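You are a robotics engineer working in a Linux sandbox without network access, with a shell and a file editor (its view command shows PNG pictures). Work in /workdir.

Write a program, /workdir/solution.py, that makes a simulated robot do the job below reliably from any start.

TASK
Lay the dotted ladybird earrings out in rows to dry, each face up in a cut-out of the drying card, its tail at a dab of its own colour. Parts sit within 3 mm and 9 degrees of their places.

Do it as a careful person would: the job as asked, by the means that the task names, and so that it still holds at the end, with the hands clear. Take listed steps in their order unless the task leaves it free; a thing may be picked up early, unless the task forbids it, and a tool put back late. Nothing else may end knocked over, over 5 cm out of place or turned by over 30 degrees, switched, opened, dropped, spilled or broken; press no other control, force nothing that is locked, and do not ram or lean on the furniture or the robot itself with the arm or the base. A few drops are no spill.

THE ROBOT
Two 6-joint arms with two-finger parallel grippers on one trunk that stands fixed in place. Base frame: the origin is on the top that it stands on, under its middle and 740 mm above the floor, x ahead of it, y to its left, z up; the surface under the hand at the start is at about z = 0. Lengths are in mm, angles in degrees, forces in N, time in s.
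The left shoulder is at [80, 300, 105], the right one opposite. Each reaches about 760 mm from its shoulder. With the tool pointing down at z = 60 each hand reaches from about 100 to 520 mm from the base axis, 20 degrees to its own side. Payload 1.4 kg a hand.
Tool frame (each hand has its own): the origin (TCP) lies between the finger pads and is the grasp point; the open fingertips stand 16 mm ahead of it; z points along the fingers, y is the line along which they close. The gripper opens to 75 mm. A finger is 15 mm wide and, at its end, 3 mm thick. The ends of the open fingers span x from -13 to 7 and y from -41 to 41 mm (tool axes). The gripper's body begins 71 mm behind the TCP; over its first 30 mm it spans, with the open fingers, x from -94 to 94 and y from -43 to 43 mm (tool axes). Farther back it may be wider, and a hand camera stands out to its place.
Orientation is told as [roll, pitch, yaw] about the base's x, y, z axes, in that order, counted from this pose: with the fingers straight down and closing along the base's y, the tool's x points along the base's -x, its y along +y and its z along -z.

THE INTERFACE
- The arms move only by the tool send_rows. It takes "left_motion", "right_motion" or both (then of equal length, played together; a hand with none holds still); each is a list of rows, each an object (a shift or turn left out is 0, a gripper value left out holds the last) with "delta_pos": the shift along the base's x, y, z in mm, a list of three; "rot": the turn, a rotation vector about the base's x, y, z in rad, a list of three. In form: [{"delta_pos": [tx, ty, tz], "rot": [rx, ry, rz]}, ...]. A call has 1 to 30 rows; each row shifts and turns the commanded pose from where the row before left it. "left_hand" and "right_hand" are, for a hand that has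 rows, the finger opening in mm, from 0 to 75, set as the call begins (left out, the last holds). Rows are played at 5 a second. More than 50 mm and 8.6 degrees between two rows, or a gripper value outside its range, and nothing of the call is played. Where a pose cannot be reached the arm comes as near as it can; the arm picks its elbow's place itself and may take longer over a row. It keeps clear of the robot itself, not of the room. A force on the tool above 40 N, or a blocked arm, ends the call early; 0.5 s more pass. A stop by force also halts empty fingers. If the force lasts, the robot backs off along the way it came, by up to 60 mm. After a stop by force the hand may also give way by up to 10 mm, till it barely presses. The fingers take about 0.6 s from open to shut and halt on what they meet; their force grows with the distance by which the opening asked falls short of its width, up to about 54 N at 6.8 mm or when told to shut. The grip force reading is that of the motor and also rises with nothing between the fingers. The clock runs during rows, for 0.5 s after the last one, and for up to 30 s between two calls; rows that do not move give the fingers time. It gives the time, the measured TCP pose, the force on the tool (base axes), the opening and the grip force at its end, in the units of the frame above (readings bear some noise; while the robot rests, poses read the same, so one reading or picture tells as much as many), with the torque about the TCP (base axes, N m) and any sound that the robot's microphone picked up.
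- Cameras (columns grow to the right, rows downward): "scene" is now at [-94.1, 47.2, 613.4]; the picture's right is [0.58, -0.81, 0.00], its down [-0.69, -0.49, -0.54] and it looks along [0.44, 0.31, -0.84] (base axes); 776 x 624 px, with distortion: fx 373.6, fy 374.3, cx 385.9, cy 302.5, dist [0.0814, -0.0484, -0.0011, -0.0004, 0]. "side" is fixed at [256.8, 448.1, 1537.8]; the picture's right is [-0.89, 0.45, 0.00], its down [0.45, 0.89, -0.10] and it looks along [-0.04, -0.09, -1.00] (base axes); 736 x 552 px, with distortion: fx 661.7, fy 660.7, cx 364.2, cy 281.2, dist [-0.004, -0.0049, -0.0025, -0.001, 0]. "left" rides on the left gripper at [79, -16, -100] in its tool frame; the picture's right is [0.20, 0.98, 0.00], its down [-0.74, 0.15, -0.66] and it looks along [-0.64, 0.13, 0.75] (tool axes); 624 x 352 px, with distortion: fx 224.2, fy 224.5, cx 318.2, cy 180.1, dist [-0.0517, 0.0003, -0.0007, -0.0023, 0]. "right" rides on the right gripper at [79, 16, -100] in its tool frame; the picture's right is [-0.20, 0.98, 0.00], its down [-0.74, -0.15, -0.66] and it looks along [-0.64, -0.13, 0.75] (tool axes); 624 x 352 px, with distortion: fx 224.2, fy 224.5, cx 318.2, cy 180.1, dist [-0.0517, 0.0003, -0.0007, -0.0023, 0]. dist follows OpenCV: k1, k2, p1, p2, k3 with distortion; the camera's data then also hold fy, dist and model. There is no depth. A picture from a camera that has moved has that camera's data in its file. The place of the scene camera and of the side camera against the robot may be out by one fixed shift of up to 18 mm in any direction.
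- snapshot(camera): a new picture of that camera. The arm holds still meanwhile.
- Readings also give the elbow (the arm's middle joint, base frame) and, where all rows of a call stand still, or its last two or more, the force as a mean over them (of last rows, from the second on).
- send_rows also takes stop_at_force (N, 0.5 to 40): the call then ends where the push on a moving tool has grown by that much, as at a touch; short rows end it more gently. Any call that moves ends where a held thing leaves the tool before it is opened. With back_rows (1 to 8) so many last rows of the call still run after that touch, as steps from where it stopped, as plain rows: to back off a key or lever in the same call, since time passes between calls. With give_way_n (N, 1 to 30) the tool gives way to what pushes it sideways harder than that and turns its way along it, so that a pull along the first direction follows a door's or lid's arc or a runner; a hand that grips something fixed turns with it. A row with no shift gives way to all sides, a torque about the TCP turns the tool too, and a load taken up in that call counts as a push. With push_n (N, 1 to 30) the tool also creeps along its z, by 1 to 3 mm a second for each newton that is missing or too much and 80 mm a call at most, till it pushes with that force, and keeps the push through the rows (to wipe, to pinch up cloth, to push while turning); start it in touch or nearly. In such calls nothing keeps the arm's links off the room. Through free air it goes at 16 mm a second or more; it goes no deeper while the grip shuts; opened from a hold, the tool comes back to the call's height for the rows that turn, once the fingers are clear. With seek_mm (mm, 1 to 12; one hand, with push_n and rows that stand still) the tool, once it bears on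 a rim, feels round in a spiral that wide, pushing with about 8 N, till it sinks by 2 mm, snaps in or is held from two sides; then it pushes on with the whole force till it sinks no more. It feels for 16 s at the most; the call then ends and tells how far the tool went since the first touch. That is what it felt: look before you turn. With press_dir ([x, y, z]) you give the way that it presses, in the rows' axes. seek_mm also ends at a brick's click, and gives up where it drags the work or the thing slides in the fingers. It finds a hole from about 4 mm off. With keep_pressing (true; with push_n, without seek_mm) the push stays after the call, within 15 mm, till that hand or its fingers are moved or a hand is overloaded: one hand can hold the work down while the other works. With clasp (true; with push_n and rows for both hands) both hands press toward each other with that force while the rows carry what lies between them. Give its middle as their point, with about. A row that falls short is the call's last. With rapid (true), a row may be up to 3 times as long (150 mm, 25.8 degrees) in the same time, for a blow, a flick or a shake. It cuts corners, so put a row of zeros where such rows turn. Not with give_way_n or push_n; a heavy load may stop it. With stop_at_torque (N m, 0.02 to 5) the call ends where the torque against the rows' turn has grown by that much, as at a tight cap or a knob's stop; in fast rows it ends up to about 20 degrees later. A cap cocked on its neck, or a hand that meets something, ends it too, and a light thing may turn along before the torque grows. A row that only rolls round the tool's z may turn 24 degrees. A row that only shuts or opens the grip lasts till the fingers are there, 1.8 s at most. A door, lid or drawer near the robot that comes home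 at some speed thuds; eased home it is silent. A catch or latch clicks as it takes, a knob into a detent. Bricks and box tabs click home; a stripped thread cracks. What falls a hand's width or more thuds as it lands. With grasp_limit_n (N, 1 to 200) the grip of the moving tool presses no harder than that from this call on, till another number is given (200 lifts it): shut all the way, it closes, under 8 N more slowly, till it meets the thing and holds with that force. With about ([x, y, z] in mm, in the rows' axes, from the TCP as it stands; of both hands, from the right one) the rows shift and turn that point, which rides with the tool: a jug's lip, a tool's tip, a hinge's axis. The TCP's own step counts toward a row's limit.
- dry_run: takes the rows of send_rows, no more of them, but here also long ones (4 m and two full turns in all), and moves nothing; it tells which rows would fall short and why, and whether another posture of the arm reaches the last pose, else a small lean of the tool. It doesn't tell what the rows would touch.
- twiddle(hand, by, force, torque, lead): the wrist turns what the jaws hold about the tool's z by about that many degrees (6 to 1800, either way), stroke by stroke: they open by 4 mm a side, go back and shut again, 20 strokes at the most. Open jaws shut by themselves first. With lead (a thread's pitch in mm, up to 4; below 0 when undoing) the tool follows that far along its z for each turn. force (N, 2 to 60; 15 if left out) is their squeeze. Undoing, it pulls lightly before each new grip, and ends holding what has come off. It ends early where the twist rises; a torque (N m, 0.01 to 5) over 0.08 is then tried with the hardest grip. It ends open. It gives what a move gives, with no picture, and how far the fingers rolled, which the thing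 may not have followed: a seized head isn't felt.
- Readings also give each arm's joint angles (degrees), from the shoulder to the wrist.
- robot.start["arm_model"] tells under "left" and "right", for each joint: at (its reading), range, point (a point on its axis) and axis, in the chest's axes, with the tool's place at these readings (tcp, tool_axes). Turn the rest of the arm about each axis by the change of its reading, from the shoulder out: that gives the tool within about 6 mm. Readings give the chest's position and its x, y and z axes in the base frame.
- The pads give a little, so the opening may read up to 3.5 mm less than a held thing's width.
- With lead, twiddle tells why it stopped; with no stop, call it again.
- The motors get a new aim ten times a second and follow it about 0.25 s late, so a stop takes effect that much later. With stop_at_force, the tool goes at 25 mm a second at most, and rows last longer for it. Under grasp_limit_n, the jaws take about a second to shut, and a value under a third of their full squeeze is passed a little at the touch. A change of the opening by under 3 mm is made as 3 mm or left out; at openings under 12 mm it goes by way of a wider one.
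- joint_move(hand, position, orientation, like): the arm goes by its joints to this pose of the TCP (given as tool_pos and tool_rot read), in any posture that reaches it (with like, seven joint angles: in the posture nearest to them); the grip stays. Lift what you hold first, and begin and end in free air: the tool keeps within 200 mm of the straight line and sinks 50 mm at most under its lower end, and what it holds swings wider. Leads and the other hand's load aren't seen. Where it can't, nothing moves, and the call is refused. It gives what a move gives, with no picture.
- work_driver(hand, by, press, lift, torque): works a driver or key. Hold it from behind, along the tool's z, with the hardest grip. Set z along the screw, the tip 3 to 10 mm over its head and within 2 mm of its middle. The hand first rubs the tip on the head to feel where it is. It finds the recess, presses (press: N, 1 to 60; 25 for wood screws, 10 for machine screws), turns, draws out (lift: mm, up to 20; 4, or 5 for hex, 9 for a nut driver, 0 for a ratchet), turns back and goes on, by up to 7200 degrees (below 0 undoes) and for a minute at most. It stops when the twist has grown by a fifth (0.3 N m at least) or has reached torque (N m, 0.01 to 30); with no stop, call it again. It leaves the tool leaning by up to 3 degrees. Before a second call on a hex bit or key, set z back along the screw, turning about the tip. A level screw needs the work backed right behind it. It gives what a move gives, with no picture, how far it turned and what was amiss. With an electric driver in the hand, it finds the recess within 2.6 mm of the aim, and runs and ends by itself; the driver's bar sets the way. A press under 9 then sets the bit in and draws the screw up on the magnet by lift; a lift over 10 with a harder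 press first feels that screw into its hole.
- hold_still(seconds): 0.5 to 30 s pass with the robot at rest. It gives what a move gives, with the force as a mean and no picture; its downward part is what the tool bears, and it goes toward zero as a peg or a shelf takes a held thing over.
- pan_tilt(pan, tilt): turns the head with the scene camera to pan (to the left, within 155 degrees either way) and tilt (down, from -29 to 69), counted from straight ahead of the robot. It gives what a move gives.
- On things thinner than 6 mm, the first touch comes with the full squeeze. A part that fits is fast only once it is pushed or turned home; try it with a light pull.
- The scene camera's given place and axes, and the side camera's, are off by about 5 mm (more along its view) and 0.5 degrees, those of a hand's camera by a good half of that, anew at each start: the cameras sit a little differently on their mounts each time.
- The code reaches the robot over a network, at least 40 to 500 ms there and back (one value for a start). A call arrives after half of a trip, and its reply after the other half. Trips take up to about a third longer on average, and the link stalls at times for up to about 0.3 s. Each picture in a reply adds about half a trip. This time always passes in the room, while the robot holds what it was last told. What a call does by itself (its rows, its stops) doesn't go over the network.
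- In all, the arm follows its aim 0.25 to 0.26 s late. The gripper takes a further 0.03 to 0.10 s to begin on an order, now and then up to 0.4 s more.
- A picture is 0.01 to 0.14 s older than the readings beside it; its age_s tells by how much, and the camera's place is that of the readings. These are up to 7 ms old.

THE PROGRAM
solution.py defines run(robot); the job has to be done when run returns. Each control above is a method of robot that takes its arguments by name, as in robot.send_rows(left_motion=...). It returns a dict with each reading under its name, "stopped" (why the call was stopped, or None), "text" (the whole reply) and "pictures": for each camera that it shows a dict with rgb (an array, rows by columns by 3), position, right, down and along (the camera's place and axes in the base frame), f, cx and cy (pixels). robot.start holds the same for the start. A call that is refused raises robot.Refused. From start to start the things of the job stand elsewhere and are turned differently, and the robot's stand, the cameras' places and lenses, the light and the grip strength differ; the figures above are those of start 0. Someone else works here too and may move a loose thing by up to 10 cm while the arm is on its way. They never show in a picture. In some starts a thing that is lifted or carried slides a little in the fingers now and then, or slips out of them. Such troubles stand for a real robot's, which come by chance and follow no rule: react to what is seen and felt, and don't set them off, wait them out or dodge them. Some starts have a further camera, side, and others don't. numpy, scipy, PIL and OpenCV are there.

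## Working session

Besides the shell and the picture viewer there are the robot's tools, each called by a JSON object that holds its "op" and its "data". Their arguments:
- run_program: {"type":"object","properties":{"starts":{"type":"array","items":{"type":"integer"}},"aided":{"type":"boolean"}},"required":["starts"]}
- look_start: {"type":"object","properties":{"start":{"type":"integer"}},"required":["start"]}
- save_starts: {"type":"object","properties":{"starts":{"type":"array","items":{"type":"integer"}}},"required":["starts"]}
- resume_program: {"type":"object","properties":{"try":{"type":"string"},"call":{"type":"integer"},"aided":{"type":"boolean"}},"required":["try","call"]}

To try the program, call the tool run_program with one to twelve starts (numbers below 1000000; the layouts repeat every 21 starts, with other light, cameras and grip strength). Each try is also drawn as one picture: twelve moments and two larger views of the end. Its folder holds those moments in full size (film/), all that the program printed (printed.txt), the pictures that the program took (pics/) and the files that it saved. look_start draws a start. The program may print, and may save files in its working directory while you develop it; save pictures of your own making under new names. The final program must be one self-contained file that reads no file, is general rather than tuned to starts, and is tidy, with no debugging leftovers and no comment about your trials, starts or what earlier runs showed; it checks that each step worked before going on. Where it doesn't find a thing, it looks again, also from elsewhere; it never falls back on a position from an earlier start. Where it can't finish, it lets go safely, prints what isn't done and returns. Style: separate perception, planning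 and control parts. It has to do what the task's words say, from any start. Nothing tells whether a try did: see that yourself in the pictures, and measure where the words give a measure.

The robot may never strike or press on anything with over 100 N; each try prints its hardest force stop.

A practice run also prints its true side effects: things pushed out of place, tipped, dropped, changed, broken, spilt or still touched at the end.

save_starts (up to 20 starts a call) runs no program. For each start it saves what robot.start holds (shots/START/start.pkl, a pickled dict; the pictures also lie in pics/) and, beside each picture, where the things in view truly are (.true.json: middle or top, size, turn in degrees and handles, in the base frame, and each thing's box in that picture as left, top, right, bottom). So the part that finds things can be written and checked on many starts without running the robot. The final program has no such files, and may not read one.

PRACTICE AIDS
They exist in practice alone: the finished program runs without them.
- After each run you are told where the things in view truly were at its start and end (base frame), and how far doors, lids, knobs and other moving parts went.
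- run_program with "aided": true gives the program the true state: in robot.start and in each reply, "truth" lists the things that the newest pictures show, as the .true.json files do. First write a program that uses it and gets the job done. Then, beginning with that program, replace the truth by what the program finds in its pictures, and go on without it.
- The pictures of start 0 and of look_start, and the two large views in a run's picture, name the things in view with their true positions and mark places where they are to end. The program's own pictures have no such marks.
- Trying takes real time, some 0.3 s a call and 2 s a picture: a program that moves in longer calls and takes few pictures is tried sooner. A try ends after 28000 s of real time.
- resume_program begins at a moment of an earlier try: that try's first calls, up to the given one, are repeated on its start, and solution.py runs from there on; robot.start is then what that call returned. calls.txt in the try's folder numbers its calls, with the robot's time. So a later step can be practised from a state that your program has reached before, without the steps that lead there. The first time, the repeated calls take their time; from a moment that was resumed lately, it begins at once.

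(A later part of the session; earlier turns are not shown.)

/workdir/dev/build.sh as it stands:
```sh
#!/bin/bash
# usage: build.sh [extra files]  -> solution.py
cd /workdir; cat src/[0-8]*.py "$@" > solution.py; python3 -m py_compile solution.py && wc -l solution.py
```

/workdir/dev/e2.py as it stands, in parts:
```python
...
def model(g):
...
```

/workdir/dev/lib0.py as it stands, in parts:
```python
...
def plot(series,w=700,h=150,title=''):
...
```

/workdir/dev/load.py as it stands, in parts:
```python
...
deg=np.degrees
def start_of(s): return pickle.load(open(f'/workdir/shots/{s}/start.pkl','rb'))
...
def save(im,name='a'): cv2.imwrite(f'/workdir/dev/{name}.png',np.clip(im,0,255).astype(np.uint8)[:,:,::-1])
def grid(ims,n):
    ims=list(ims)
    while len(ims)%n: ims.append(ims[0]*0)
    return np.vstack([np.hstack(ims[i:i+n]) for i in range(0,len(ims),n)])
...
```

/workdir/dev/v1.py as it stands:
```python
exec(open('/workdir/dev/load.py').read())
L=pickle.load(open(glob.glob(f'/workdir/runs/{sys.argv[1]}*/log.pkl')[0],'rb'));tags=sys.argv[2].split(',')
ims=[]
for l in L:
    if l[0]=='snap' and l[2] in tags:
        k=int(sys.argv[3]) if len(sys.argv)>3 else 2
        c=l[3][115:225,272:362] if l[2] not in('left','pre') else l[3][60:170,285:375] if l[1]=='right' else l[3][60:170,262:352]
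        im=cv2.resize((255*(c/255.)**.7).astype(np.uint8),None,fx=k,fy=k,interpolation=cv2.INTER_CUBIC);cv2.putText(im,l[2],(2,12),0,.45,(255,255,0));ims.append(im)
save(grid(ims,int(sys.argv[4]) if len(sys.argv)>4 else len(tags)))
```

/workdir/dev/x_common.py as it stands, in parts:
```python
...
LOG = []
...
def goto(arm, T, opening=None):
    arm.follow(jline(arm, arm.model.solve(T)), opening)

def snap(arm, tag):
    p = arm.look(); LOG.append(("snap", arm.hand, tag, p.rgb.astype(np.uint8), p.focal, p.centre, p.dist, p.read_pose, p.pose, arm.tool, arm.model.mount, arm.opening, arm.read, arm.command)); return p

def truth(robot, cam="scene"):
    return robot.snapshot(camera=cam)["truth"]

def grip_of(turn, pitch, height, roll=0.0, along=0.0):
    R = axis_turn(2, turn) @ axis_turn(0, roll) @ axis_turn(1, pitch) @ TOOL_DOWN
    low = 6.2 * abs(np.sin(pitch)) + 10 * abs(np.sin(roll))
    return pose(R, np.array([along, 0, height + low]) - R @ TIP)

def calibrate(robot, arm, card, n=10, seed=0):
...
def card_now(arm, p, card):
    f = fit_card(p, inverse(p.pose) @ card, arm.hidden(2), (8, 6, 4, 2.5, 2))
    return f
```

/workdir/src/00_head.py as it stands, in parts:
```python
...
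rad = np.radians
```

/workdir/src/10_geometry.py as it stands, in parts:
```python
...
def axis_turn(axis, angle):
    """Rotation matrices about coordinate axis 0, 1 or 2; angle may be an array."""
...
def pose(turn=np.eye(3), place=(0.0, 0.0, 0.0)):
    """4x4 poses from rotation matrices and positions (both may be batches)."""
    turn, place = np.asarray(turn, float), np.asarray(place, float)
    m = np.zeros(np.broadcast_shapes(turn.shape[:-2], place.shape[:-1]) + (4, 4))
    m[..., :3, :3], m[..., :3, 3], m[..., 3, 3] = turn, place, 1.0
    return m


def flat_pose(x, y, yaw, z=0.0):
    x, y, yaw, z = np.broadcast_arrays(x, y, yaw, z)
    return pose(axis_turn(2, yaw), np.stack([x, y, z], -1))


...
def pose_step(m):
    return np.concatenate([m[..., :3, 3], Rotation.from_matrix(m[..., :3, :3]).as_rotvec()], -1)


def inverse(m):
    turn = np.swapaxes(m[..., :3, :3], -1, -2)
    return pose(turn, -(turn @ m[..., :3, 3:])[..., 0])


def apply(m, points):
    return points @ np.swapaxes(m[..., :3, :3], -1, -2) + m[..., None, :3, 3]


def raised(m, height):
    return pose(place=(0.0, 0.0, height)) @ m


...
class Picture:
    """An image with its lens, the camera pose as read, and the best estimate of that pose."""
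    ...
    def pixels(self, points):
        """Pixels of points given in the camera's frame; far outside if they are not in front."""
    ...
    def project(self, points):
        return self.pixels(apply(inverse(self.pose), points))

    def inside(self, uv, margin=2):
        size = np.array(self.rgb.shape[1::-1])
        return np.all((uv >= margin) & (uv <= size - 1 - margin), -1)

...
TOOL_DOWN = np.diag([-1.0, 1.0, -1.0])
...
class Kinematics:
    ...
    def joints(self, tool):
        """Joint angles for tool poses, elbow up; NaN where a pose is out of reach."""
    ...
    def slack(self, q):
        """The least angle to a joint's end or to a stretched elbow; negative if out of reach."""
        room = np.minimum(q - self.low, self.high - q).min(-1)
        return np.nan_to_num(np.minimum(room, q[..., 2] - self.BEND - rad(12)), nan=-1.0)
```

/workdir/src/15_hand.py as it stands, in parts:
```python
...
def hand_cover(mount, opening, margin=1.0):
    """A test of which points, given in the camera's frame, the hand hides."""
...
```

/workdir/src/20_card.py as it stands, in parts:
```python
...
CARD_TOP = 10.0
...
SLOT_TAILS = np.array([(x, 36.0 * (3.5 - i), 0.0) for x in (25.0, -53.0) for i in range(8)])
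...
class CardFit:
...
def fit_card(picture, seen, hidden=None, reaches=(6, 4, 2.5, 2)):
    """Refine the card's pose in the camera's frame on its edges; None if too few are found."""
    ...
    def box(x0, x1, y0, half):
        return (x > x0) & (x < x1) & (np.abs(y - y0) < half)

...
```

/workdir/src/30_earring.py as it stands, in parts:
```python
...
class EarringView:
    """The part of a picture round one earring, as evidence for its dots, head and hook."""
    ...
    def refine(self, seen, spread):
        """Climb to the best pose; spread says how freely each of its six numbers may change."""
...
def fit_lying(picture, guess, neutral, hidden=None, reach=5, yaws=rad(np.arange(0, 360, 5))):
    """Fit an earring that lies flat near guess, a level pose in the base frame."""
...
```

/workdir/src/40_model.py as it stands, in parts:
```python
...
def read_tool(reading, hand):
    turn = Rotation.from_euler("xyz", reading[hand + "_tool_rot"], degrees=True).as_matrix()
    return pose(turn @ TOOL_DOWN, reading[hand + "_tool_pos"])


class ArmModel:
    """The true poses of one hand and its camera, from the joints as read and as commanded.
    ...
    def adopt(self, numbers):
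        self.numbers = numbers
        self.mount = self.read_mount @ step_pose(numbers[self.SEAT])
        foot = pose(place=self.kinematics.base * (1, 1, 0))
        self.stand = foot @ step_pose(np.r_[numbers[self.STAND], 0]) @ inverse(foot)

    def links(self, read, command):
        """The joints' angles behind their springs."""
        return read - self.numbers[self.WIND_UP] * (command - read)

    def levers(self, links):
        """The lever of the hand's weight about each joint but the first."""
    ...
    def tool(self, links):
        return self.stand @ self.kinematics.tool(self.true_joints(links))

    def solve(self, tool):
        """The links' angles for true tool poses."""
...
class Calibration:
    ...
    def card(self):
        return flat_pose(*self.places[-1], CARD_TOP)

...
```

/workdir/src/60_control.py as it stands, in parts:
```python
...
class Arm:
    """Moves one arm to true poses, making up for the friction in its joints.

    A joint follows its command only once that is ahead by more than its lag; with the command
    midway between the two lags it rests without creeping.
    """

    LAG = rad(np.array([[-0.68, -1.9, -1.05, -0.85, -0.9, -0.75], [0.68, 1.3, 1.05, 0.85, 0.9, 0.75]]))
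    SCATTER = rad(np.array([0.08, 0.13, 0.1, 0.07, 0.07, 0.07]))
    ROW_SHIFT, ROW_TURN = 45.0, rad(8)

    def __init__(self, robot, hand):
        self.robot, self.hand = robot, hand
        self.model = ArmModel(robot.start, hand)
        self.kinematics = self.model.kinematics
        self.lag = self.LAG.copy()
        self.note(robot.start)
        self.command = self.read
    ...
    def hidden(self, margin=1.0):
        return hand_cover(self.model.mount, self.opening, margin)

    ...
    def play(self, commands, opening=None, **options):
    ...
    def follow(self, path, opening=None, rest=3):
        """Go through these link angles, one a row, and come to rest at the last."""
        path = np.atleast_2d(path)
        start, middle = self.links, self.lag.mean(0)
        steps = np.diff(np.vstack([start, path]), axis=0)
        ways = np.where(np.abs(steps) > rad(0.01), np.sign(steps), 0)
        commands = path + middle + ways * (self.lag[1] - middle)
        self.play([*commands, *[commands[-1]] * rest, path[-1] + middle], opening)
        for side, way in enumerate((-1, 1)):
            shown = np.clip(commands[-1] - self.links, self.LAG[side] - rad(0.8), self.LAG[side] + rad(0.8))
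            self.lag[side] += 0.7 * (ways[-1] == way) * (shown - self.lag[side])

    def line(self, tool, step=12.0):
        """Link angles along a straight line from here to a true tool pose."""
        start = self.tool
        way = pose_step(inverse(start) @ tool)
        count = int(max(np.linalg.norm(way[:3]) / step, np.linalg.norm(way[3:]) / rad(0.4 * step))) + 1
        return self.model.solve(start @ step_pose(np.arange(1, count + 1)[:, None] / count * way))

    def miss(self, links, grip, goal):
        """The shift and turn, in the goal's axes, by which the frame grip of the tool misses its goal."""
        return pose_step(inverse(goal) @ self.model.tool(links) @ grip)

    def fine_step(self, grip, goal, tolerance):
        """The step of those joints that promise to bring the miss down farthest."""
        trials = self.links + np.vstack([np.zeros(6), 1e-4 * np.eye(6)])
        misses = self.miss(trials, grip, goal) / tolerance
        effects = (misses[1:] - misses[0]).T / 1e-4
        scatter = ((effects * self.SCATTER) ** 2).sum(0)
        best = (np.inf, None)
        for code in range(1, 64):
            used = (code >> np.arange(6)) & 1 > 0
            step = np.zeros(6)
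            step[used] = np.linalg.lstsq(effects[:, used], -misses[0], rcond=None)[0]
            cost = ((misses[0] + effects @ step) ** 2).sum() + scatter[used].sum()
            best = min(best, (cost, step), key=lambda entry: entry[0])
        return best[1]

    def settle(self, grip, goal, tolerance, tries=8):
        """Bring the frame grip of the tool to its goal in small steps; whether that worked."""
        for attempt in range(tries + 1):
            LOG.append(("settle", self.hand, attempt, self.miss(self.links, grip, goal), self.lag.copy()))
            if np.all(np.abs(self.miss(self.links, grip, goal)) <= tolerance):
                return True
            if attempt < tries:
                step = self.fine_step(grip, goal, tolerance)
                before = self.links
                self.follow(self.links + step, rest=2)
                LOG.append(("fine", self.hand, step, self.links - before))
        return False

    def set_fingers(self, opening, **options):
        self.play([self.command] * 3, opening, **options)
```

View /workdir/dev/a.png

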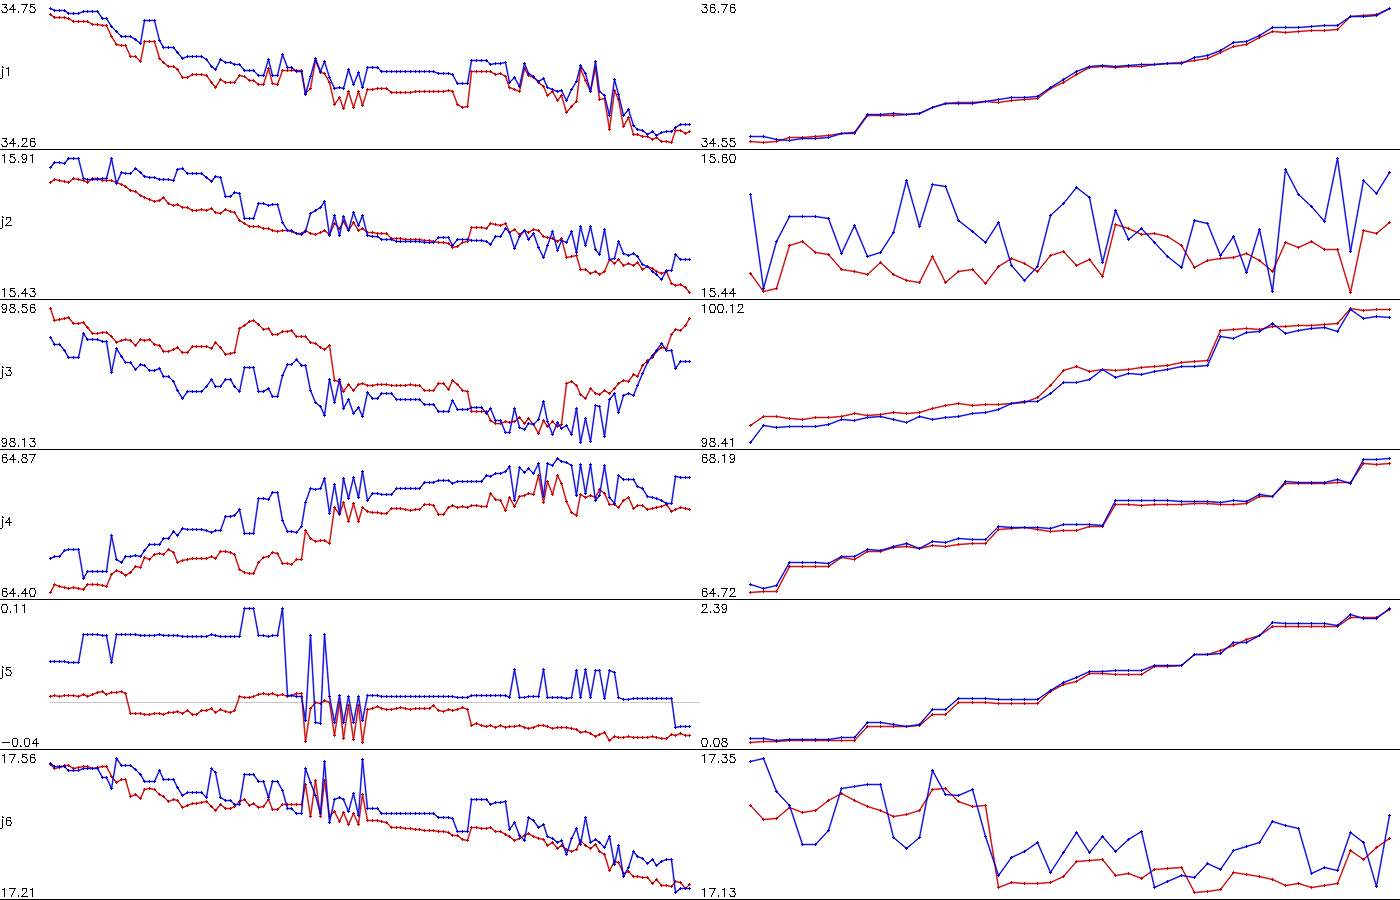

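```bash
cd /workdir/dev; ls ../runs/009_start15/pics | head -8; ls ../runs/009_start15/pics | wc -l; cat > v5.py <<'E'
exec(open('/workdir/dev/load.py').read())
from lib0 import plot
from PIL import Image
def pics(run,h):
    out=[]
    for f in sorted(glob.glob(glob.glob(f'/workdir/runs/{run}*')[0]+f'/pics/*_{h}.png')):
        d=json.load(open(f[:-4]+'.json'));d['rgb']=np.array(Image.open(f))[...,:3];out.append(Picture(d))
    return out
L7=pickle.load(open('/workdir/runs/007_start15/log.pkl','rb'));cal=[l for l in L7 if l[0]=='cal'][0]
m=ArmModel(start_of(15),'right');m.adopt(cal[2]);card=flat_pose(*cal[3][0],10)
run=sys.argv[1];L=pickle.load(open(glob.glob(f'/workdir/runs/{run}*/log.pkl')[0],'rb'))
ps=pics(run,'right');print(len(ps));T=[]
for p in ps[1:] if len(ps)>1 else ps:
    q=m.kinematics.joints(p.read_pose@inverse(m.read_mount));f=fit_card(p,inverse(m.tool(q)@m.mount)@card,hand_cover(m.mount,20,2),(8,6,4,2.5,2))
    T.append((q,m.solve(card@inverse(m.mount@f.seen))) if f else (q,q*np.nan))
T=deg(np.array(T));pickle.dump(T,open(f'true_{run}.pkl','wb'));print(T.shape)
if run=='009':
    T=T[-186:];n=136;ims=[]
    for j in range(6):ims+=[plot([T[:n,0,j]-T[:n,0,j].mean(),T[:n,1,j]-T[:n,1,j].mean()],title=f'j{j+1}'),plot([T[n:,0,j]-T[n,0,j],T[n:,1,j]-T[n,1,j]])]
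    save(grid(ims,2))
E
python3 v5.py 009
```

```text
000_left.json
000_left.png
000_right.json
000_right.png
000_scene.json
000_scene.png
000_side.json
000_side.png
382
188
(187, 2, 6)
```

View /workdir/dev/a.png

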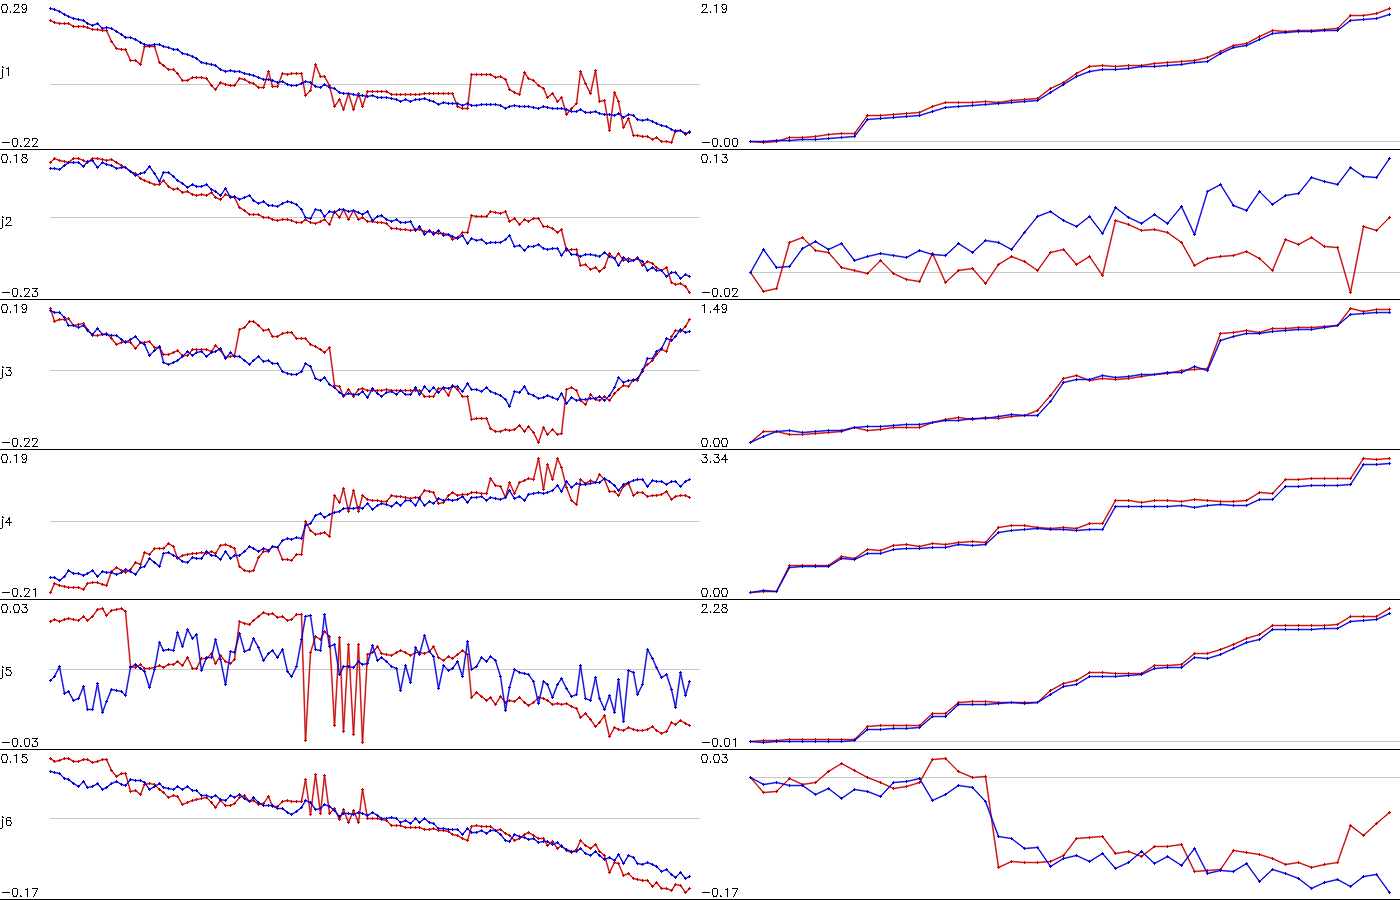

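```bash
cd /workdir/dev; python3 v5.py 008; cat > v6.py <<'E'
exec(open('/workdir/dev/load.py').read())
T=pickle.load(open('true_009.pkl','rb'))[-50:];L=pickle.load(open('/workdir/runs/009_start15/log.pkl','rb'));C=deg(np.array([l[2] for l in L if l[0]=='n']))[-50:]
for j in(0,3,4):
    print('c-l',np.round((C-T[:,1])[8:38,j]*100).astype(int));print('r-l',np.round((T[:,0]-T[:,1])[8:38,j]*100).astype(int))
T=pickle.load(open('true_008.pkl','rb'));L=pickle.load(open('/workdir/runs/008_start15/log.pkl','rb'));P=[l for l in L if l[0]=='pulse'][:150]
T=T[-151:];n=np.array([p[1] for p in P]);A0=deg(np.array([p[2] for p in P]));l=deg(np.array([p[3] for p in P]));le=deg(np.array([p[4] for p in P]))
off=np.nanmedian(l-T[:-1,1],0);print('link noise',np.nanstd(le-T[1:,1],0));print(np.corrcoef((le-T[1:,1]).T))
A=A0+l-off-T[:-1,1];D=np.diff(T[:,1],axis=0);E=np.full(A.shape,np.nan)
for j in range(6):
  for k in(1,2,4):
    m=n==k;a=A[m,j];d=D[m,j]
    f=lambda x,e=a:np.where(e>0,np.logaddexp(0,(e-x[1])*8)/8,-np.logaddexp(0,(-e-x[2])*8)/8)*x[0]
    x=least_squares(lambda x:f(x)-d,[.7,.9,.9]).x;E[m,j]=np.where(abs(f(x))>.12,(d-f(x))/x[0],np.nan)
def cor(a,b):m=np.isfinite(a+b);return np.corrcoef(a[m],b[m])[0,1]
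print(np.nanstd(E,0));print(np.array([[cor(E[:,i],E[:,j]) for i in range(6)] for j in range(6)]))
N=le-T[1:,1];print('with reading error after',[round(cor(E[:,j],N[:,j]),2) for j in range(6)],'before',[round(cor(E[1:,j],N[:-1,j]),2) for j in range(6)])
E
python3 v6.py
```

```text
152
(151, 2, 6)
c-l [74 51 55 57 61 64 63 61 64 68 72 75 78 82 85 78 69 61 57 60 64 67 70 74 77 81 83 87 78 74]
r-l [11 12 12 10 10 10 14 14 12 11 12  8  9 10  9 13 10 12 13 13 11 11  8 11 10 11 11 13  9 10]
c-l [73 65 69 64 68 72 74 79 78 84 88 62 63 66 68 74 79 86 89 95 43 48 53 57 62 65 74 75 78 86]
r-l [ 7 16 14 15 17 11 14 13 11 15 13 19 18 17 10  7 10 11 20 20 20 21 17 20 21 16 25 19 14 17]
c-l [ 96  82  86  89  94  98  84  89  73  78  84  87  91  97 100  91  83  85  76  80  85  89  93  87  90  96  83  90  87  83]
r-l [13 16 17 15 15 15 15 15 14 15 16 12 11 12 11 17 16 17 17 17 14 14 12 16 14 15 17 19 18 18]
link noise [0.11 0.04 0.06 0.05 0.03 0.03]
[[ 1.   -0.05  0.02  0.05  0.26  0.57]
 [-0.05  1.   -0.72  0.06 -0.42 -0.26]
 [ 0.02 -0.72  1.   -0.41  0.3   0.27]
 [ 0.05  0.06 -0.41  1.   -0.05  0.03]
 [ 0.26 -0.42  0.3  -0.05  1.    0.33]
 [ 0.57 -0.26  0.27  0.03  0.33  1.  ]]
[0.16 0.26 0.27 0.33 0.13 0.23]
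[[ 1.    0.24 -0.03  0.12  0.48  0.67]
 [ 0.24  1.   -0.56  0.39 -0.16  0.27]
 [-0.03 -0.56  1.   -0.73 -0.01 -0.18]
 [ 0.12  0.39 -0.73  1.   -0.   -0.06]
 [ 0.48 -0.16 -0.01 -0.    1.    0.19]
 [ 0.67  0.27 -0.18 -0.06  0.19  1.  ]]
with reading error after [np.float64(0.34), np.float64(0.42), np.float64(0.37), np.float64(0.36), np.float64(-0.1), np.float64(0.32)] before [np.float64(0.43), np.float64(0.26), np.float64(0.14), np.float64(0.23), np.float64(-0.02), np.float64(0.21)]
```

```bash
cd /workdir/dev; cat >> v6.py <<'E'
print()
for j in range(6):
    out=[]
    for k in(1,4):
        m=n==k;a=A[m,j];d=D[m,j]
        def f(x):
            e=a-x[2];ex=np.maximum(abs(e)-x[1],0);return np.sign(e)*x[0]*(ex**2/abs(e) if k==1 else ex)
        r=least_squares(lambda x:f(x)-d,[.6,.6,0]);out+=[r.x,round(r.fun.std(),3)]
    print(j+1,*out)
E
python3 v6.py | tail -6; cd ..; python3 - <<'E'
exec(open('/workdir/dev/load.py').read())
L=pickle.load(open('/workdir/runs/006_start15/log.pkl','rb'));st=start_of(15)
L+=pickle.load(open('/workdir/runs/005_start15/log.pkl','rb'))
R=[];prev={}
for l in L:
    if l[0]=='move':
        h=l[1];m=ArmModel(st,h);c=m.kinematics.joints(pose(l[3],l[2]));li=m.links(m.kinematics.joints(read_tool(l[4],h)),c)
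        if h in prev:R.append((deg(c-li),deg(li-prev[h]),np.r_[0,m.levers(li)]))
        prev[h]=li
R=np.array(R)
for j in range(6):
    k=(abs(R[:,1,j])>2)&(np.sign(R[:,0,j])==np.sign(R[:,1,j]));s=np.sign(R[k,1,j]);lv=R[k,2,j]/100;lv2=R[k,2,1]/100
    X=np.c_[s,np.ones(k.sum()),s*abs(lv),lv] if j else np.c_[s,np.ones(k.sum()),s*abs(lv2),lv2]
    x=np.linalg.lstsq(X,R[k,0,j],rcond=None)[0];print(j+1,k.sum(),x,(X@x-R[k,0,j]).std().round(2),lv.min().round(1),lv.max().round(1))
E
```

```text
1 [0.95 0.79 0.04] 0.129 [1.06 0.66 0.03] 0.135
2 [0.86 1.28 0.08] 0.219 [1.27 1.29 0.07] 0.251
3 [ 1.17  1.19 -0.04] 0.23 [ 1.17  1.03 -0.05] 0.273
4 [ 0.3   0.59 -0.18] 0.109 [ 0.88  0.77 -0.  ] 0.2
5 [ 0.6   0.95 -0.02] 0.062 [0.94 0.79 0.02] 0.118
6 [0.44 0.59 0.  ] 0.097 [ 0.87  0.59 -0.04] 0.167
1 70 [ 1.06  0.02 -0.14  0.01] 0.26 0.0 0.0
2 68 [ 0.41  0.45  0.26 -0.21] 0.39 1.1 4.5
3 69 [ 0.23  0.2   0.32 -0.12] 0.48 2.1 3.0
4 59 [ 0.81 -0.05  0.42  0.37] 0.46 -0.4 0.5
5 68 [ 0.62  0.05  0.5  -0.66] 0.19 -0.3 0.3
6 76 [ 0.7   0.08 -3.15 -7.16] 0.29 -0.0 0.0
```

```bash
cd /workdir; python3 - <<'E'
f='src/60_control.py';s=open(f).read()
s=s.replace('''    LAG = rad(np.array([[-0.68, -1.9, -1.05, -0.85, -0.9, -0.75], [0.68, 1.3, 1.05, 0.85, 0.9, 0.75]]))
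    SCATTER = rad(np.array([0.08, 0.13, 0.1, 0.07, 0.07, 0.07]))
''','''    LAG = rad(np.array([[-0.68, -1.6, -1.05, -0.78, -0.8, -0.62], [0.68, 1.05, 1.05, 0.78, 0.8, 0.62]]))
    PULSE_GAIN = np.array([0.85, 0.9, 0.95, 0.42, 0.48, 0.48])
    PULSE_SCATTER = rad(np.array([0.12, 0.2, 0.2, 0.1, 0.06, 0.09]))
''')
a=s.index("        for side, way in enumerate((-1, 1)):");b=s.index("    def line(")
s=s[:a]+'''        self.learn(ways[-1], self.links - path[-1], 0.25)

    def pulse(self, step):
        """Move the links by a small step, with one row beyond their lags."""
        start, middle = self.links, self.lag.mean(0)
        lag, half = self.lag[1] - middle, np.abs(step) / self.PULSE_GAIN / 2
        height = np.sign(step) * (lag + half + np.sqrt(half * (half + 2 * lag)))
        self.play([start + middle + height] + [start + middle + step] * 2, slow=False)
        self.learn(np.sign(step), (self.links - start - step) / self.PULSE_GAIN, 0.2)

    def learn(self, ways, overshoot, rate):
        """Adjust the lags of the joints that moved by how far they overshot."""
        for side, way in enumerate((-1, 1)):
            lag = self.lag[side] - rate * (ways == way) * np.clip(overshoot, -rad(0.8), rad(0.8))
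            self.lag[side] = np.clip(lag, self.LAG[side] - rad(0.5), self.LAG[side] + rad(0.5))

'''+s[b:]
s=s.replace(", slow=False","").replace("effects * self.SCATTER","effects * self.PULSE_SCATTER")
a=s.index("    def settle(");b=s.index("    def set_fingers(")
s=s[:a]+'''    def settle(self, grip, find_goal, tolerance, tries=8):
        """Pulse the frame grip of the tool to the goal that find_goal gives; whether it got there."""
        for attempt in range(tries + 1):
            goal = find_goal()
            LOG.append(("settle", self.hand, attempt, self.miss(self.links, grip, goal), self.lag.copy()))
            if np.all(np.abs(self.miss(self.links, grip, goal)) <= tolerance):
                return True
            if attempt < tries:
                step = self.fine_step(grip, goal, tolerance)
                before = self.links
                self.pulse(step)
                LOG.append(("fine", self.hand, step, self.links - before))
        return False

    def touch_down(self, tool, press=4.0, tries=4):
        """Sink straight to a true tool pose and on, until the fingertips rest on something."""
        for _ in range(tries):
            lag = self.lag.copy()
            tool = raised(tool, -press)
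            self.follow(self.line(tool, 6.0))
            self.lag = lag
            LOG.append(("touch", self.hand, self.tool, tool))
            if self.tool[2, 3] - tool[2, 3] > 0.6 * press:
                self.play([self.links + self.lag.mean(0)] * 2)
                return True
        return False

'''+s[b:]
open(f,'w').write(s)
E
cat > dev/x4.py <<'E'
N = np.array([130, 126, 115.])
K = np.array([1, 1, 1, 57.3, 57.3, 57.3])

def pick(arm, ear, G, touch=True):
    z = ear[2, 3]
    goto(arm, raised(ear @ G, 40), 30)
    p = snap(arm, "pre"); f = fit_lying(p, ear, N, arm.hidden(), 8); ear = p.pose @ f.seen
    arm.follow(arm.line(raised(ear @ G, 4)))
    arm.settle(inverse(G), lambda: raised(ear, 4 if touch else 0), np.r_[1.5, 1.5, 2.5 if touch else .5, rad([2, 2, 2.5])])
    if touch: arm.touch_down(ear @ G)
    m = arm.miss(arm.links, inverse(G), ear)
    if touch: ear = raised(ear, m[2])
    p = snap(arm, "down"); f = fit_lying(p, ear, N, arm.hidden(), 4, rad([-4, 0, 4])); before = arm.model.mount @ f.seen
    arm.set_fingers(0); m2 = arm.miss(arm.links, inverse(G), ear)
    arm.follow(arm.line(raised(arm.tool, 40))); p = snap(arm, "up")
    guess = before @ pose(place=(0, -(inverse(before))[1, 3] * 0, 0)); guess[1, 3] = 0
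    seen = inverse(arm.model.mount) @ guess
    f = EarringView(p, seen, N, arm.hidden(.3)).refine(seen, (3, 1, 0, 0, 0, rad(8)))
    held = arm.model.mount @ f.seen
    print("pick", m[:3], m2[:3], arm.opening, pose_step(G @ before) * K, pose_step(G @ held) * K, "%.2f %.2f" % (f.dots, f.hook))
    return held

def drop(robot, arm, held, card, slot, off, height):
    S = pose(place=SLOT_TAILS[slot] + (12, 0, 0)); O = flat_pose(off[0], off[1], rad(off[2]), height); box = [card]
    goto(arm, raised(card @ S @ O @ inverse(held), 25))
    def find():
        p = snap(arm, "at"); box[0] = p.pose @ card_now(arm, p, box[0]).seen; return box[0] @ S @ O
    g = find(); arm.follow(arm.line(raised(g @ inverse(held), 1.5), 8))
    n = len(LOG); ok = arm.settle(held, find, np.r_[.4, .4, 1.1, rad([2.5, 2.5, 1.0])], 12)
    m = arm.miss(arm.links, held, box[0] @ S)
    arm.set_fingers(26); snap(arm, "open")
    arm.follow(arm.line(raised(arm.tool, 35))); p = snap(arm, "left"); c = p.pose @ card_now(arm, p, box[0]).seen
    f = fit_lying(p, raised(c @ S, -2), N, arm.hidden(), 5, rad(np.arange(-15, 16, 5))); e = p.pose @ f.seen
    tt = truth(robot, "right"); tc = [t for t in tt if "card" in t["name"]][0]
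    C = flat_pose(*tc["centre"][:2], rad(tc["yaw"] + 90), 10); w = (C @ S @ pose(place=(11, 0, 0)))[:2, 3]
    t = min((t for t in tt if "lady" in t["name"]), key=lambda t: np.linalg.norm(t["centre"][:2] - w))
    print("  drop", ok, sum(l[0] == "fine" for l in LOG[n:]), m * K, "->", (pose_step(inverse(c @ S) @ e) * K)[[0, 1, 5]], "true", t["centre"][:2] - w, t["centre"][2], t["yaw"] + 90, t["tilt"], t["foot_top_z"], tc["centre"])
    return e, c

def work(robot):
    arm = Arm(robot, "right")
    c = [t for t in robot.start["truth"] if "card" in t["name"]][0]
    tcard = flat_pose(*c["centre"][:2], rad(c["yaw"] + 90), CARD_TOP)
    goto(arm, pose(TOOL_DOWN, (330, -230, 130)))
    cal = calibrate(robot, arm, tcard)
    card = cal.card; W = card @ inverse(tcard)
    E = lambda x, y, yaw: W @ flat_pose(x, y, rad(yaw + 90)) @ pose(place=(-11, 0, 0))
    G = grip_of(0, 0, 0)
    for ear, slot, offs in ((E(258, -254, -127), 12, [(0, 0, 0), (0, 1.5, 0), (0, -2.2, 0), (0, 3, 0), (1.5, 0, 0), (2.5, 0, 0), (-1.5, 0, 0), (-2.5, 0, 0), (0, 0, 5), (0, 0, -8), (0, 0, 0)]),
                            (E(347, -317, -6), 5, [(0, 0, 0)]), (E(402, -337, -106), 11, [(0, 0, 0)]), (E(412, -201, -8), 6, [(0, 0, 0)])):
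        for off in offs:
            held = pick(arm, ear, G)
            ear, card = drop(robot, arm, held, card, slot, off, 2.0)
    rng = np.random.default_rng(0); arm.set_fingers(75); P = []
    while len(P) < 30:
        yaw = rad(rng.uniform(-40, 150)); at = apply(card, np.array([[-10, -45, 0.]]))[0, :2] + rng.uniform(-25, 25, 2) + 45 * np.array([np.cos(yaw), np.sin(yaw)])
        T = pose(axis_turn(2, yaw) @ Rotation.from_rotvec(np.r_[rad(rng.uniform(-15, 15, 2)), 0]).as_matrix() @ TOOL_DOWN, np.r_[at, rng.uniform(52, 62)])
        q = arm.model.solve(T)
        if arm.kinematics.slack(q) > rad(8): P.append((q[5], T))
    for _, T in sorted(P, key=lambda e: e[0]): goto(arm, T); snap(arm, "round")

def run(robot):
    try:
        work(robot)
    finally:
        pickle.dump(LOG, open("log.pkl", "wb"))
E
dev/build.sh dev/x_common.py dev/x4.py
```

```text
1019 solution.py
```

{"op": "run_program", "data": {"starts": [15], "aided": true}}

```text
start 15: the program ran to its end; ended at 489 s after 443 calls; force stops 0; side effects: none; picture: runs/010_start15/film.png
truly, at the start (base frame, mm): drying card middle [261.0, -48.0, 6.0], turned -90.0 degrees; red ladybird earring middle [395.0, -128.0, 5.0], turned -111.0 degrees; red ladybird earring middle [258.0, -254.0, 5.0], turned -127.0 degrees; yellow ladybird earring middle [340.0, 256.0, 5.0], turned -130.0 degrees; yellow ladybird earring middle [169.0, 320.0, 5.0], turned -61.0 degrees; green ladybird earring middle [293.0, 331.0, 5.0], turned 150.0 degrees; white ladybird earring middle [412.0, -201.0, 5.0], turned -8.0 degrees; white ladybird earring middle [445.0, 325.0, 5.0], turned 137.0 degrees; green ladybird earring middle [347.0, -317.0, 5.0], turned -6.0 degrees; green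 ladybird earring middle [141.0, 76.0, 5.0], turned -156.0 degrees; white ladybird earring middle [402.0, -337.0, 5.0], turned -106.0 degrees; white ladybird earring middle [385.0, 207.0, 5.0], turned -89.0 degrees; red ladybird earring middle [238.0, -339.0, 5.0], turned -70.0 degrees; red ladybird earring middle [345.0, -260.0, 5.0], turned -121.0 degrees; yellow ladybird earring middle [445.0, 93.0, 5.0], turned -174.0 degrees; yellow ladybird earring middle [172.0, 182.0, 5.0], turned -43.0 degrees
truly, at the end (base frame, mm): drying card middle [261.0, -45.0, 6.0], turned -91.0 degrees; red ladybird earring middle [395.0, -128.0, 5.0], turned -111.0 degrees; red ladybird earring middle [229.0, -67.0, 16.0], turned -111.0 degrees; yellow ladybird earring middle [340.0, 256.0, 5.0], turned -130.0 degrees; yellow ladybird earring middle [169.0, 320.0, 5.0], turned -61.0 degrees; green ladybird earring middle [156.0, -342.0, 5.0], turned -75.0 degrees; green ladybird earring middle [293.0, 331.0, 5.0], turned 150.0 degrees; white ladybird earring middle [309.0, -136.0, 13.0], turned -91.0 degrees; white ladybird earring middle [445.0, 325.0, 5.0], turned 137.0 degrees; green ladybird earring middle [309.0, -100.0, 13.0], turned -91.0 degrees; green ladybird earring middle [141.0, 76.0, 5.0], turned -156.0 degrees; white ladybird earring middle [232.0, -27.0, 13.0], turned -93.0 degrees; white ladybird earring middle [385.0, 207.0, 5.0], turned -89.0 degrees; red ladybird earring middle [238.0, -339.0, 5.0], turned -70.0 degrees; red ladybird earring middle [345.0, -260.0, 5.0], turned -121.0 degrees; yellow ladybird earring middle [445.0, 93.0, 5.0], turned -174.0 degrees
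.0, 22.0] [262.0, -47.0, 6.0]
pick [-0.55 -0.26  2.3 ] [-0.44 -0.65  0.12] 16.3 [-0.35  0.21  0.2  -0.46 -0.38  0.31] [-0.09  0.62  0.19 -0.47 -0.37  3.1 ] 1.18 0.12
  drop True 2 [ 2.48 -0.37  2.94  0.07  0.14 -0.06] -> [ 3.5   0.01 -2.08] true [ 4.31 -0.53] 15.0 -2.0 4 [8.0, 22.0] [262.0, -47.0, 6.0]
pick [ 0.14 -0.92  1.71] [ 0.61 -0.79  0.21] 16.3 [-1.38  1.36  0.27  0.09 -0.13 -0.59] [-1.09  0.82  0.27  0.09 -0.13  2.42] 1.23 0.15
  drop True 4 [-1.6   0.28  2.52  0.38  0.07  0.8 ] -> [ 0.25 -0.08 -1.07] true [ 1.31 -0.53] 13.0 -1.0 0 [8.0, 18.0] [262.0, -47.0, 6.0]
pick [-0.42 -0.89  1.98] [-0.31 -0.9   0.  ] 16.3 [-0.74  0.9   0.2  -0.17  0.12 -0.03] [-0.78  0.76  0.2  -0.17  0.12  0.97] 1.17 0.26
  drop False 12 [-3.52 -1.39  3.29 -0.23  0.16 -0.35] -> [ 3.15  3.24 11.63] true [-0.69 -1.53] 15.0 -2.0 12 [7.0, 23.0] [262.0, -47.0, 6.0]
pick [-0.93 -0.38  1.92] [-1.   -0.63  0.01] 16.3 [-0.74  1.19  0.23  0.21 -0.3   0.74] [ -0.98   1.81   0.24   0.25  -0.27 -14.85] 0.65 0.12
  drop False 12 [-0.27 -0.01  3.29  0.32 -0.31  4.71] -> [-0.75  3.73 -6.77] true [-0.69 -0.53] 14.0 8.0 12 [7.0, 22.0] [262.0, -46.0, 6.0]
pick [-1.2   1.09  2.55] [-1.21  1.19  0.11] 16.8 [-1.48  0.41  0.28 -0.28 -0.1  -1.23] [-1.4   1.57  0.28 -0.28 -0.1  -1.91] 1.06 0.23
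  drop True 1 [-0.26  0.18  2.24  0.38 -0.29 -8.17] -> [5.37 3.31 6.1 ] true [ 0.31 -2.53] 15.0 -7.0 11 [7.0, 23.0] [262.0, -46.0, 6.0]
pick [0.57 0.49 1.75] [0.13 0.13 0.35] 16.3 [-1.96 -0.45 -0.06 -0.59  0.06  0.84] [-4.64  0.13 -0.06 -0.59  0.1   7.78] 0.71 0.20
  drop True 1 [-0.16  0.08  2.36  0.1  -0.02 -0.8 ] -> [ 3.88  3.18 -3.02] true [-1.69 -4.53] 16.0 -21.0 7 [7.0, 24.0] [261.0, -45.0, 6.0]
pick [ 0.41 -1.27  0.07] [ 0.31 -1.55 -0.01] 16.6 [-1.17  0.74  0.02  0.1   0.17  0.7 ] [-1.07 -0.01  0.01  0.1   0.17  0.62] 1.23 0.64
  drop True 2 [ 0.11 -0.03  1.8  -0.05 -0.25  0.05] -> [-0.91  0.36 -0.01] true [ 0.95 -0.17] 13.0 -1.0 0 [8.0, 18.0] [261.0, -45.0, 6.0]
pick [-0.59  1.18  0.19] [-0.62  1.3   0.11] 16.6 [ 0.52 -0.91  0.28 -0.07 -0.07  0.51] [ 0.47  0.33  0.28 -0.07 -0.07  2.42] 1.39 0.26
  drop True 2 [ 0.38  0.24  2.22  0.36 -0.1   0.  ] -> [-0.18  0.16 -2.15] true [ 0.68 -0.52] 13.0 -3.0 0 [8.0, 18.0] [261.0, -45.0, 6.0]
pick [-2.2   2.58 -0.33] [-2.54  2.31 -0.11] 16.6 [ 1.25 -3.78  0.24 -0.15 -0.12  0.62] [ 1.28  0.11  0.24 -0.15 -0.12 -1.34] 1.38 0.85
  drop True 1 [ 0.26 -0.02  2.52  0.09  0.   -0.16] -> [-0.35  0.19 -0.01] true [ 1.58 -0.18] 13.0 -1.0 0 [8.0, 18.0] [261.0, -45.0, 6.0]
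```

```bash
cd /workdir; head -15 runs/010_start15/printed.txt | tail -13; python3 dev/v1.py 010 open,left 2 8; python3 - <<'E'
exec(open('/workdir/dev/load.py').read())
L=pickle.load(open('/workdir/runs/010_start15/log.pkl','rb'));n=0
for l in L:
    if l[0]=='touch':print((l[2]-l[3])[:3,3],l[2][2,3].round(2),end=' ')
    if l[0]=='snap' and l[2]=='down':print()
E
```

```text
pick [-0.07 -1.52 -0.32] [ 0.29 -1.39 -0.01] 16.6 [ 0.85  1.64 -0.    0.11 -0.27  0.48] [ 0.88  0.25 -0.    0.11 -0.27  1.56] 1.16 0.20
  drop True 1 [ 0.16 -0.26  3.02 -0.1   0.04 -0.14] -> [-0.75 -0.04 -0.69] true [0. 0.] 13.0 -1.0 0 [8.0, 18.0] [261.0, -48.0, 6.0]
pick [-0.91 -0.06  1.82] [-0.79 -0.18  0.11] 16.3 [-1.59  0.7   0.05 -0.01  0.07 -0.14] [-1.43  0.81  0.05 -0.01  0.07 -0.15] 1.15 0.04
  drop True 11 [ 0.1   1.5   3.03 -0.01  0.67 -0.79] -> [ 1.55  0.99 -1.13] true [2. 1.] 15.0 -1.0 4 [8.0, 22.0] [261.0, -48.0, 6.0]
pick [ 0.07 -0.29  1.98] [ 0.3  -0.42  0.11] 16.3 [-0.78  0.49  0.03 -0.07  0.01  0.07] [-0.59  0.68  0.03 -0.07  0.01  2.32] 1.15 0.13
  drop True 3 [ 0.3  -2.1   2.71  0.25  0.14  0.71] -> [1.7  5.28 3.94] true [ 2. -1.] 16.0 -2.0 13 [7.0, 24.0] [261.0, -48.0, 6.0]
pick [0.82 0.2  2.31] [ 0.09 -2.12 -0.05] 16.3 [-2.98  1.4   0.25 -0.23  0.19  2.8 ] [-1.86  1.1   0.24 -0.24  0.18 -5.16] 1.10 0.26
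  drop True 1 [ 0.15  2.87  2.77  0.2   0.27 -0.78] -> [ 2.36 -3.85 10.25] true [2.31 0.47] 16.0 -6.0 12 [7.0, 24.0] [261.0, -46.0, 6.0]
pick [0.12 0.32 2.12] [ 0.19  2.23 -0.07] 17.0 [-1.24 -0.39  0.09 -0.1   0.17 -1.51] [ -2.2    0.69   0.09  -0.13   0.15 -23.94] 1.09 0.09
  drop True 0 [ 1.42 -0.23  2.86 -0.02 -0.13 -0.14] -> [ 2.54  0.83 -0.18] true [3.31 0.47] 15.0 0.0 4 [8.0, 22.0] [262.0, -47.0, 6.0]
pick [-0.55 -0.26  2.3 ] [-0.44 -0.65  0.12] 16.3 [-0.35  0.21  0.2  -0.46 -0.38  0.31] [-0.09  0.62  0.19 -0.47 -0.37  3.1 ] 1.18 0.12
  drop True 2 [ 2.48 -0.37  2.94  0.07  0.14 -0.06] -> [ 3.5   0.01 -2.08] true [ 4.31 -0.53] 15.0 -2.0 4 [8.0, 22.0] [262.0, -47.0, 6.0]
pick [ 0.14 -0.92  1.71] [ 0.61 -0.79  0.21] 16.3 [-1.38  1.36  0.27  0.09 -0.13 -0.59] [-1.09  0.82  0.27  0.09 -0.13  2.42] 1.23 0.15
[-0.82 -1.05  3.69] 15.69 
[-0.74 -0.43  6.01] 26.36 
[ 0.29 -0.54  6.07] 26.2 
[ 0.59 -0.03  6.42] 26.37 
[0.01 0.29 6.23] 26.29 
[-1.03  0.01  6.42] 26.45 
[-0.24 -0.73  5.88] 26.27 
[-0.67 -0.74  5.95] 26.36 
[-1.08 -0.89  6.15] 26.29 
[-1.37  0.54  6.7 ] 26.69 
[0.39 0.33 5.82] 26.13 
[1.07 0.18 4.06] 16.06 
[-0.15  1.18  4.25] 16.25 
[-3.19 -1.67  3.66] 15.66 
```

View /workdir/dev/a.png

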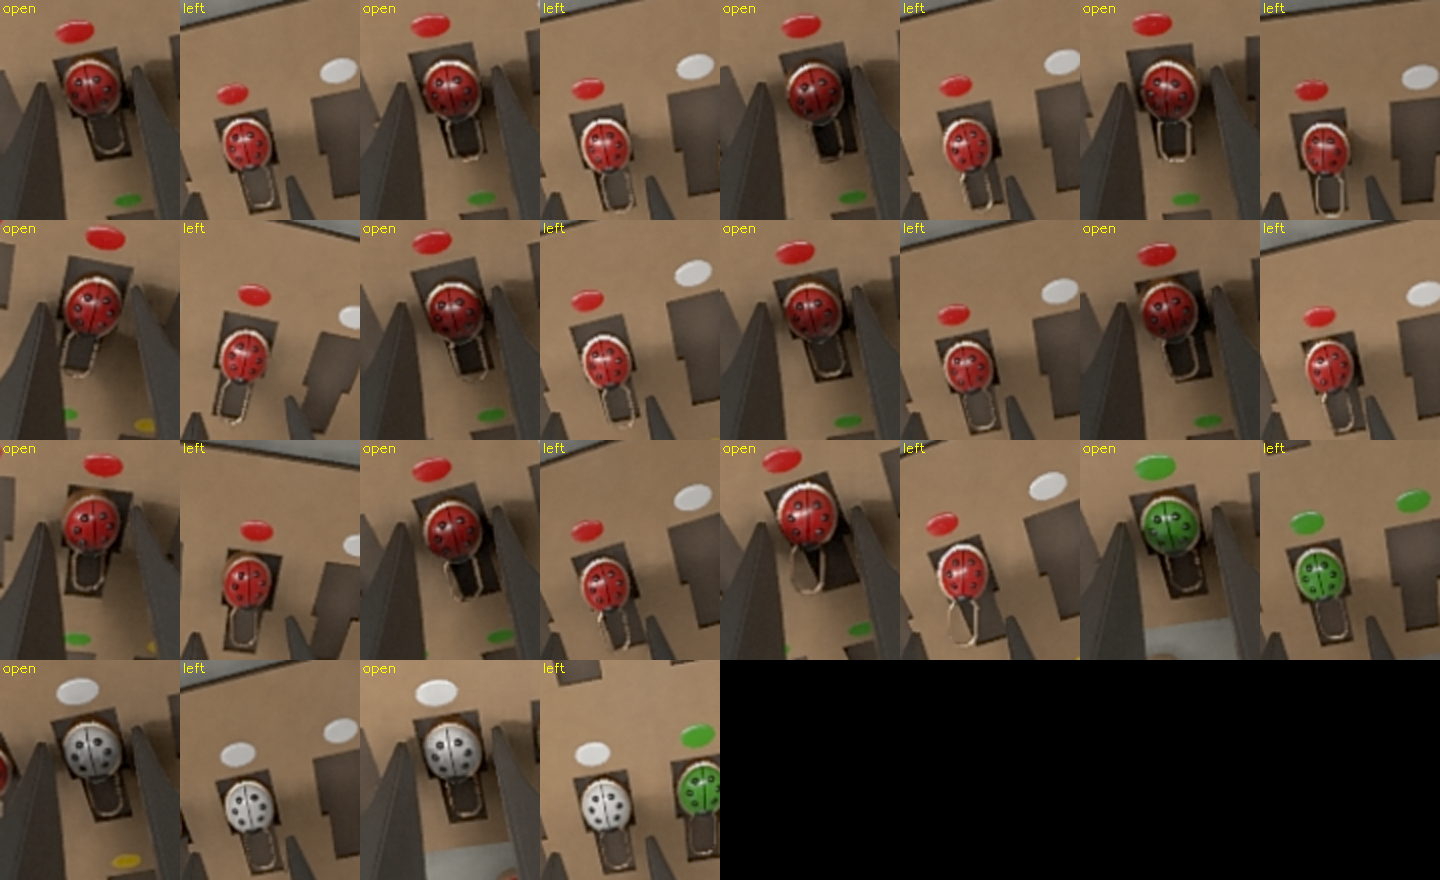

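```bash
cd /workdir; cat >> dev/load.py <<'E'
def log_of(run): return pickle.load(open(glob.glob(f'/workdir/runs/{run}*/log.pkl')[0],'rb'))
def pic_of(l):
    p=Picture.__new__(Picture);p.rgb=l[3].astype('f');p.focal,p.centre,p.dist,p.read_pose,p.pose=l[4:9];p.tool,p.mount,p.opening,p.tag=l[9],l[10],l[11],l[2];return p
E
cat > dev/s1.py <<'E'
exec(open('/workdir/dev/load.py').read())
L=log_of('010');card=flat_pose(*[l for l in L if l[0]=='cal'][0][3][0],10)@flat_pose(0,3,rad(-1));V=[]
for l in L:
    if l[0]=='snap' and l[2]=='round':
        p=pic_of(l);f=fit_card(p,inverse(p.pose)@card,hand_cover(p.mount,p.opening,2),(10,8,6,4,2.5,2))
        if f and f.share>.7:p.pose=inverse(f.seen);V.append(p)
print(len(V));pickle.dump([(p.__dict__) for p in V],open('/workdir/dev/round.pkl','wb'))
ims=[]
for slot in(11,5,6):
  for z in(-2,-1,2,5,6.5):
    x,y=np.meshgrid(np.arange(-14,36,.125),np.arange(-14,14,.125),indexing='ij');P=np.stack([x,y,x*0+z],-1)+SLOT_TAILS[slot]+(12,0,0);S=[]
    for p in V:
        c=apply(inverse(p.pose),P[::20,::20].reshape(-1,3))
        if p.inside(p.pixels(c)).all() and not hand_cover(p.mount,p.opening,2)(c).any():
            uv=p.project(P).astype('f');S.append(cv2.remap(p.rgb,uv[...,0],uv[...,1],cv2.INTER_CUBIC))
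    im=np.ascontiguousarray(np.clip(np.mean(S,0)*1.6,0,255).astype(np.uint8));cv2.putText(im,f'{len(S)} h={z+2}',(2,12),0,.45,(255,255,0));ims.append(im)
save(grid(ims,5))
E
python3 dev/s1.py
```

```text
30
```

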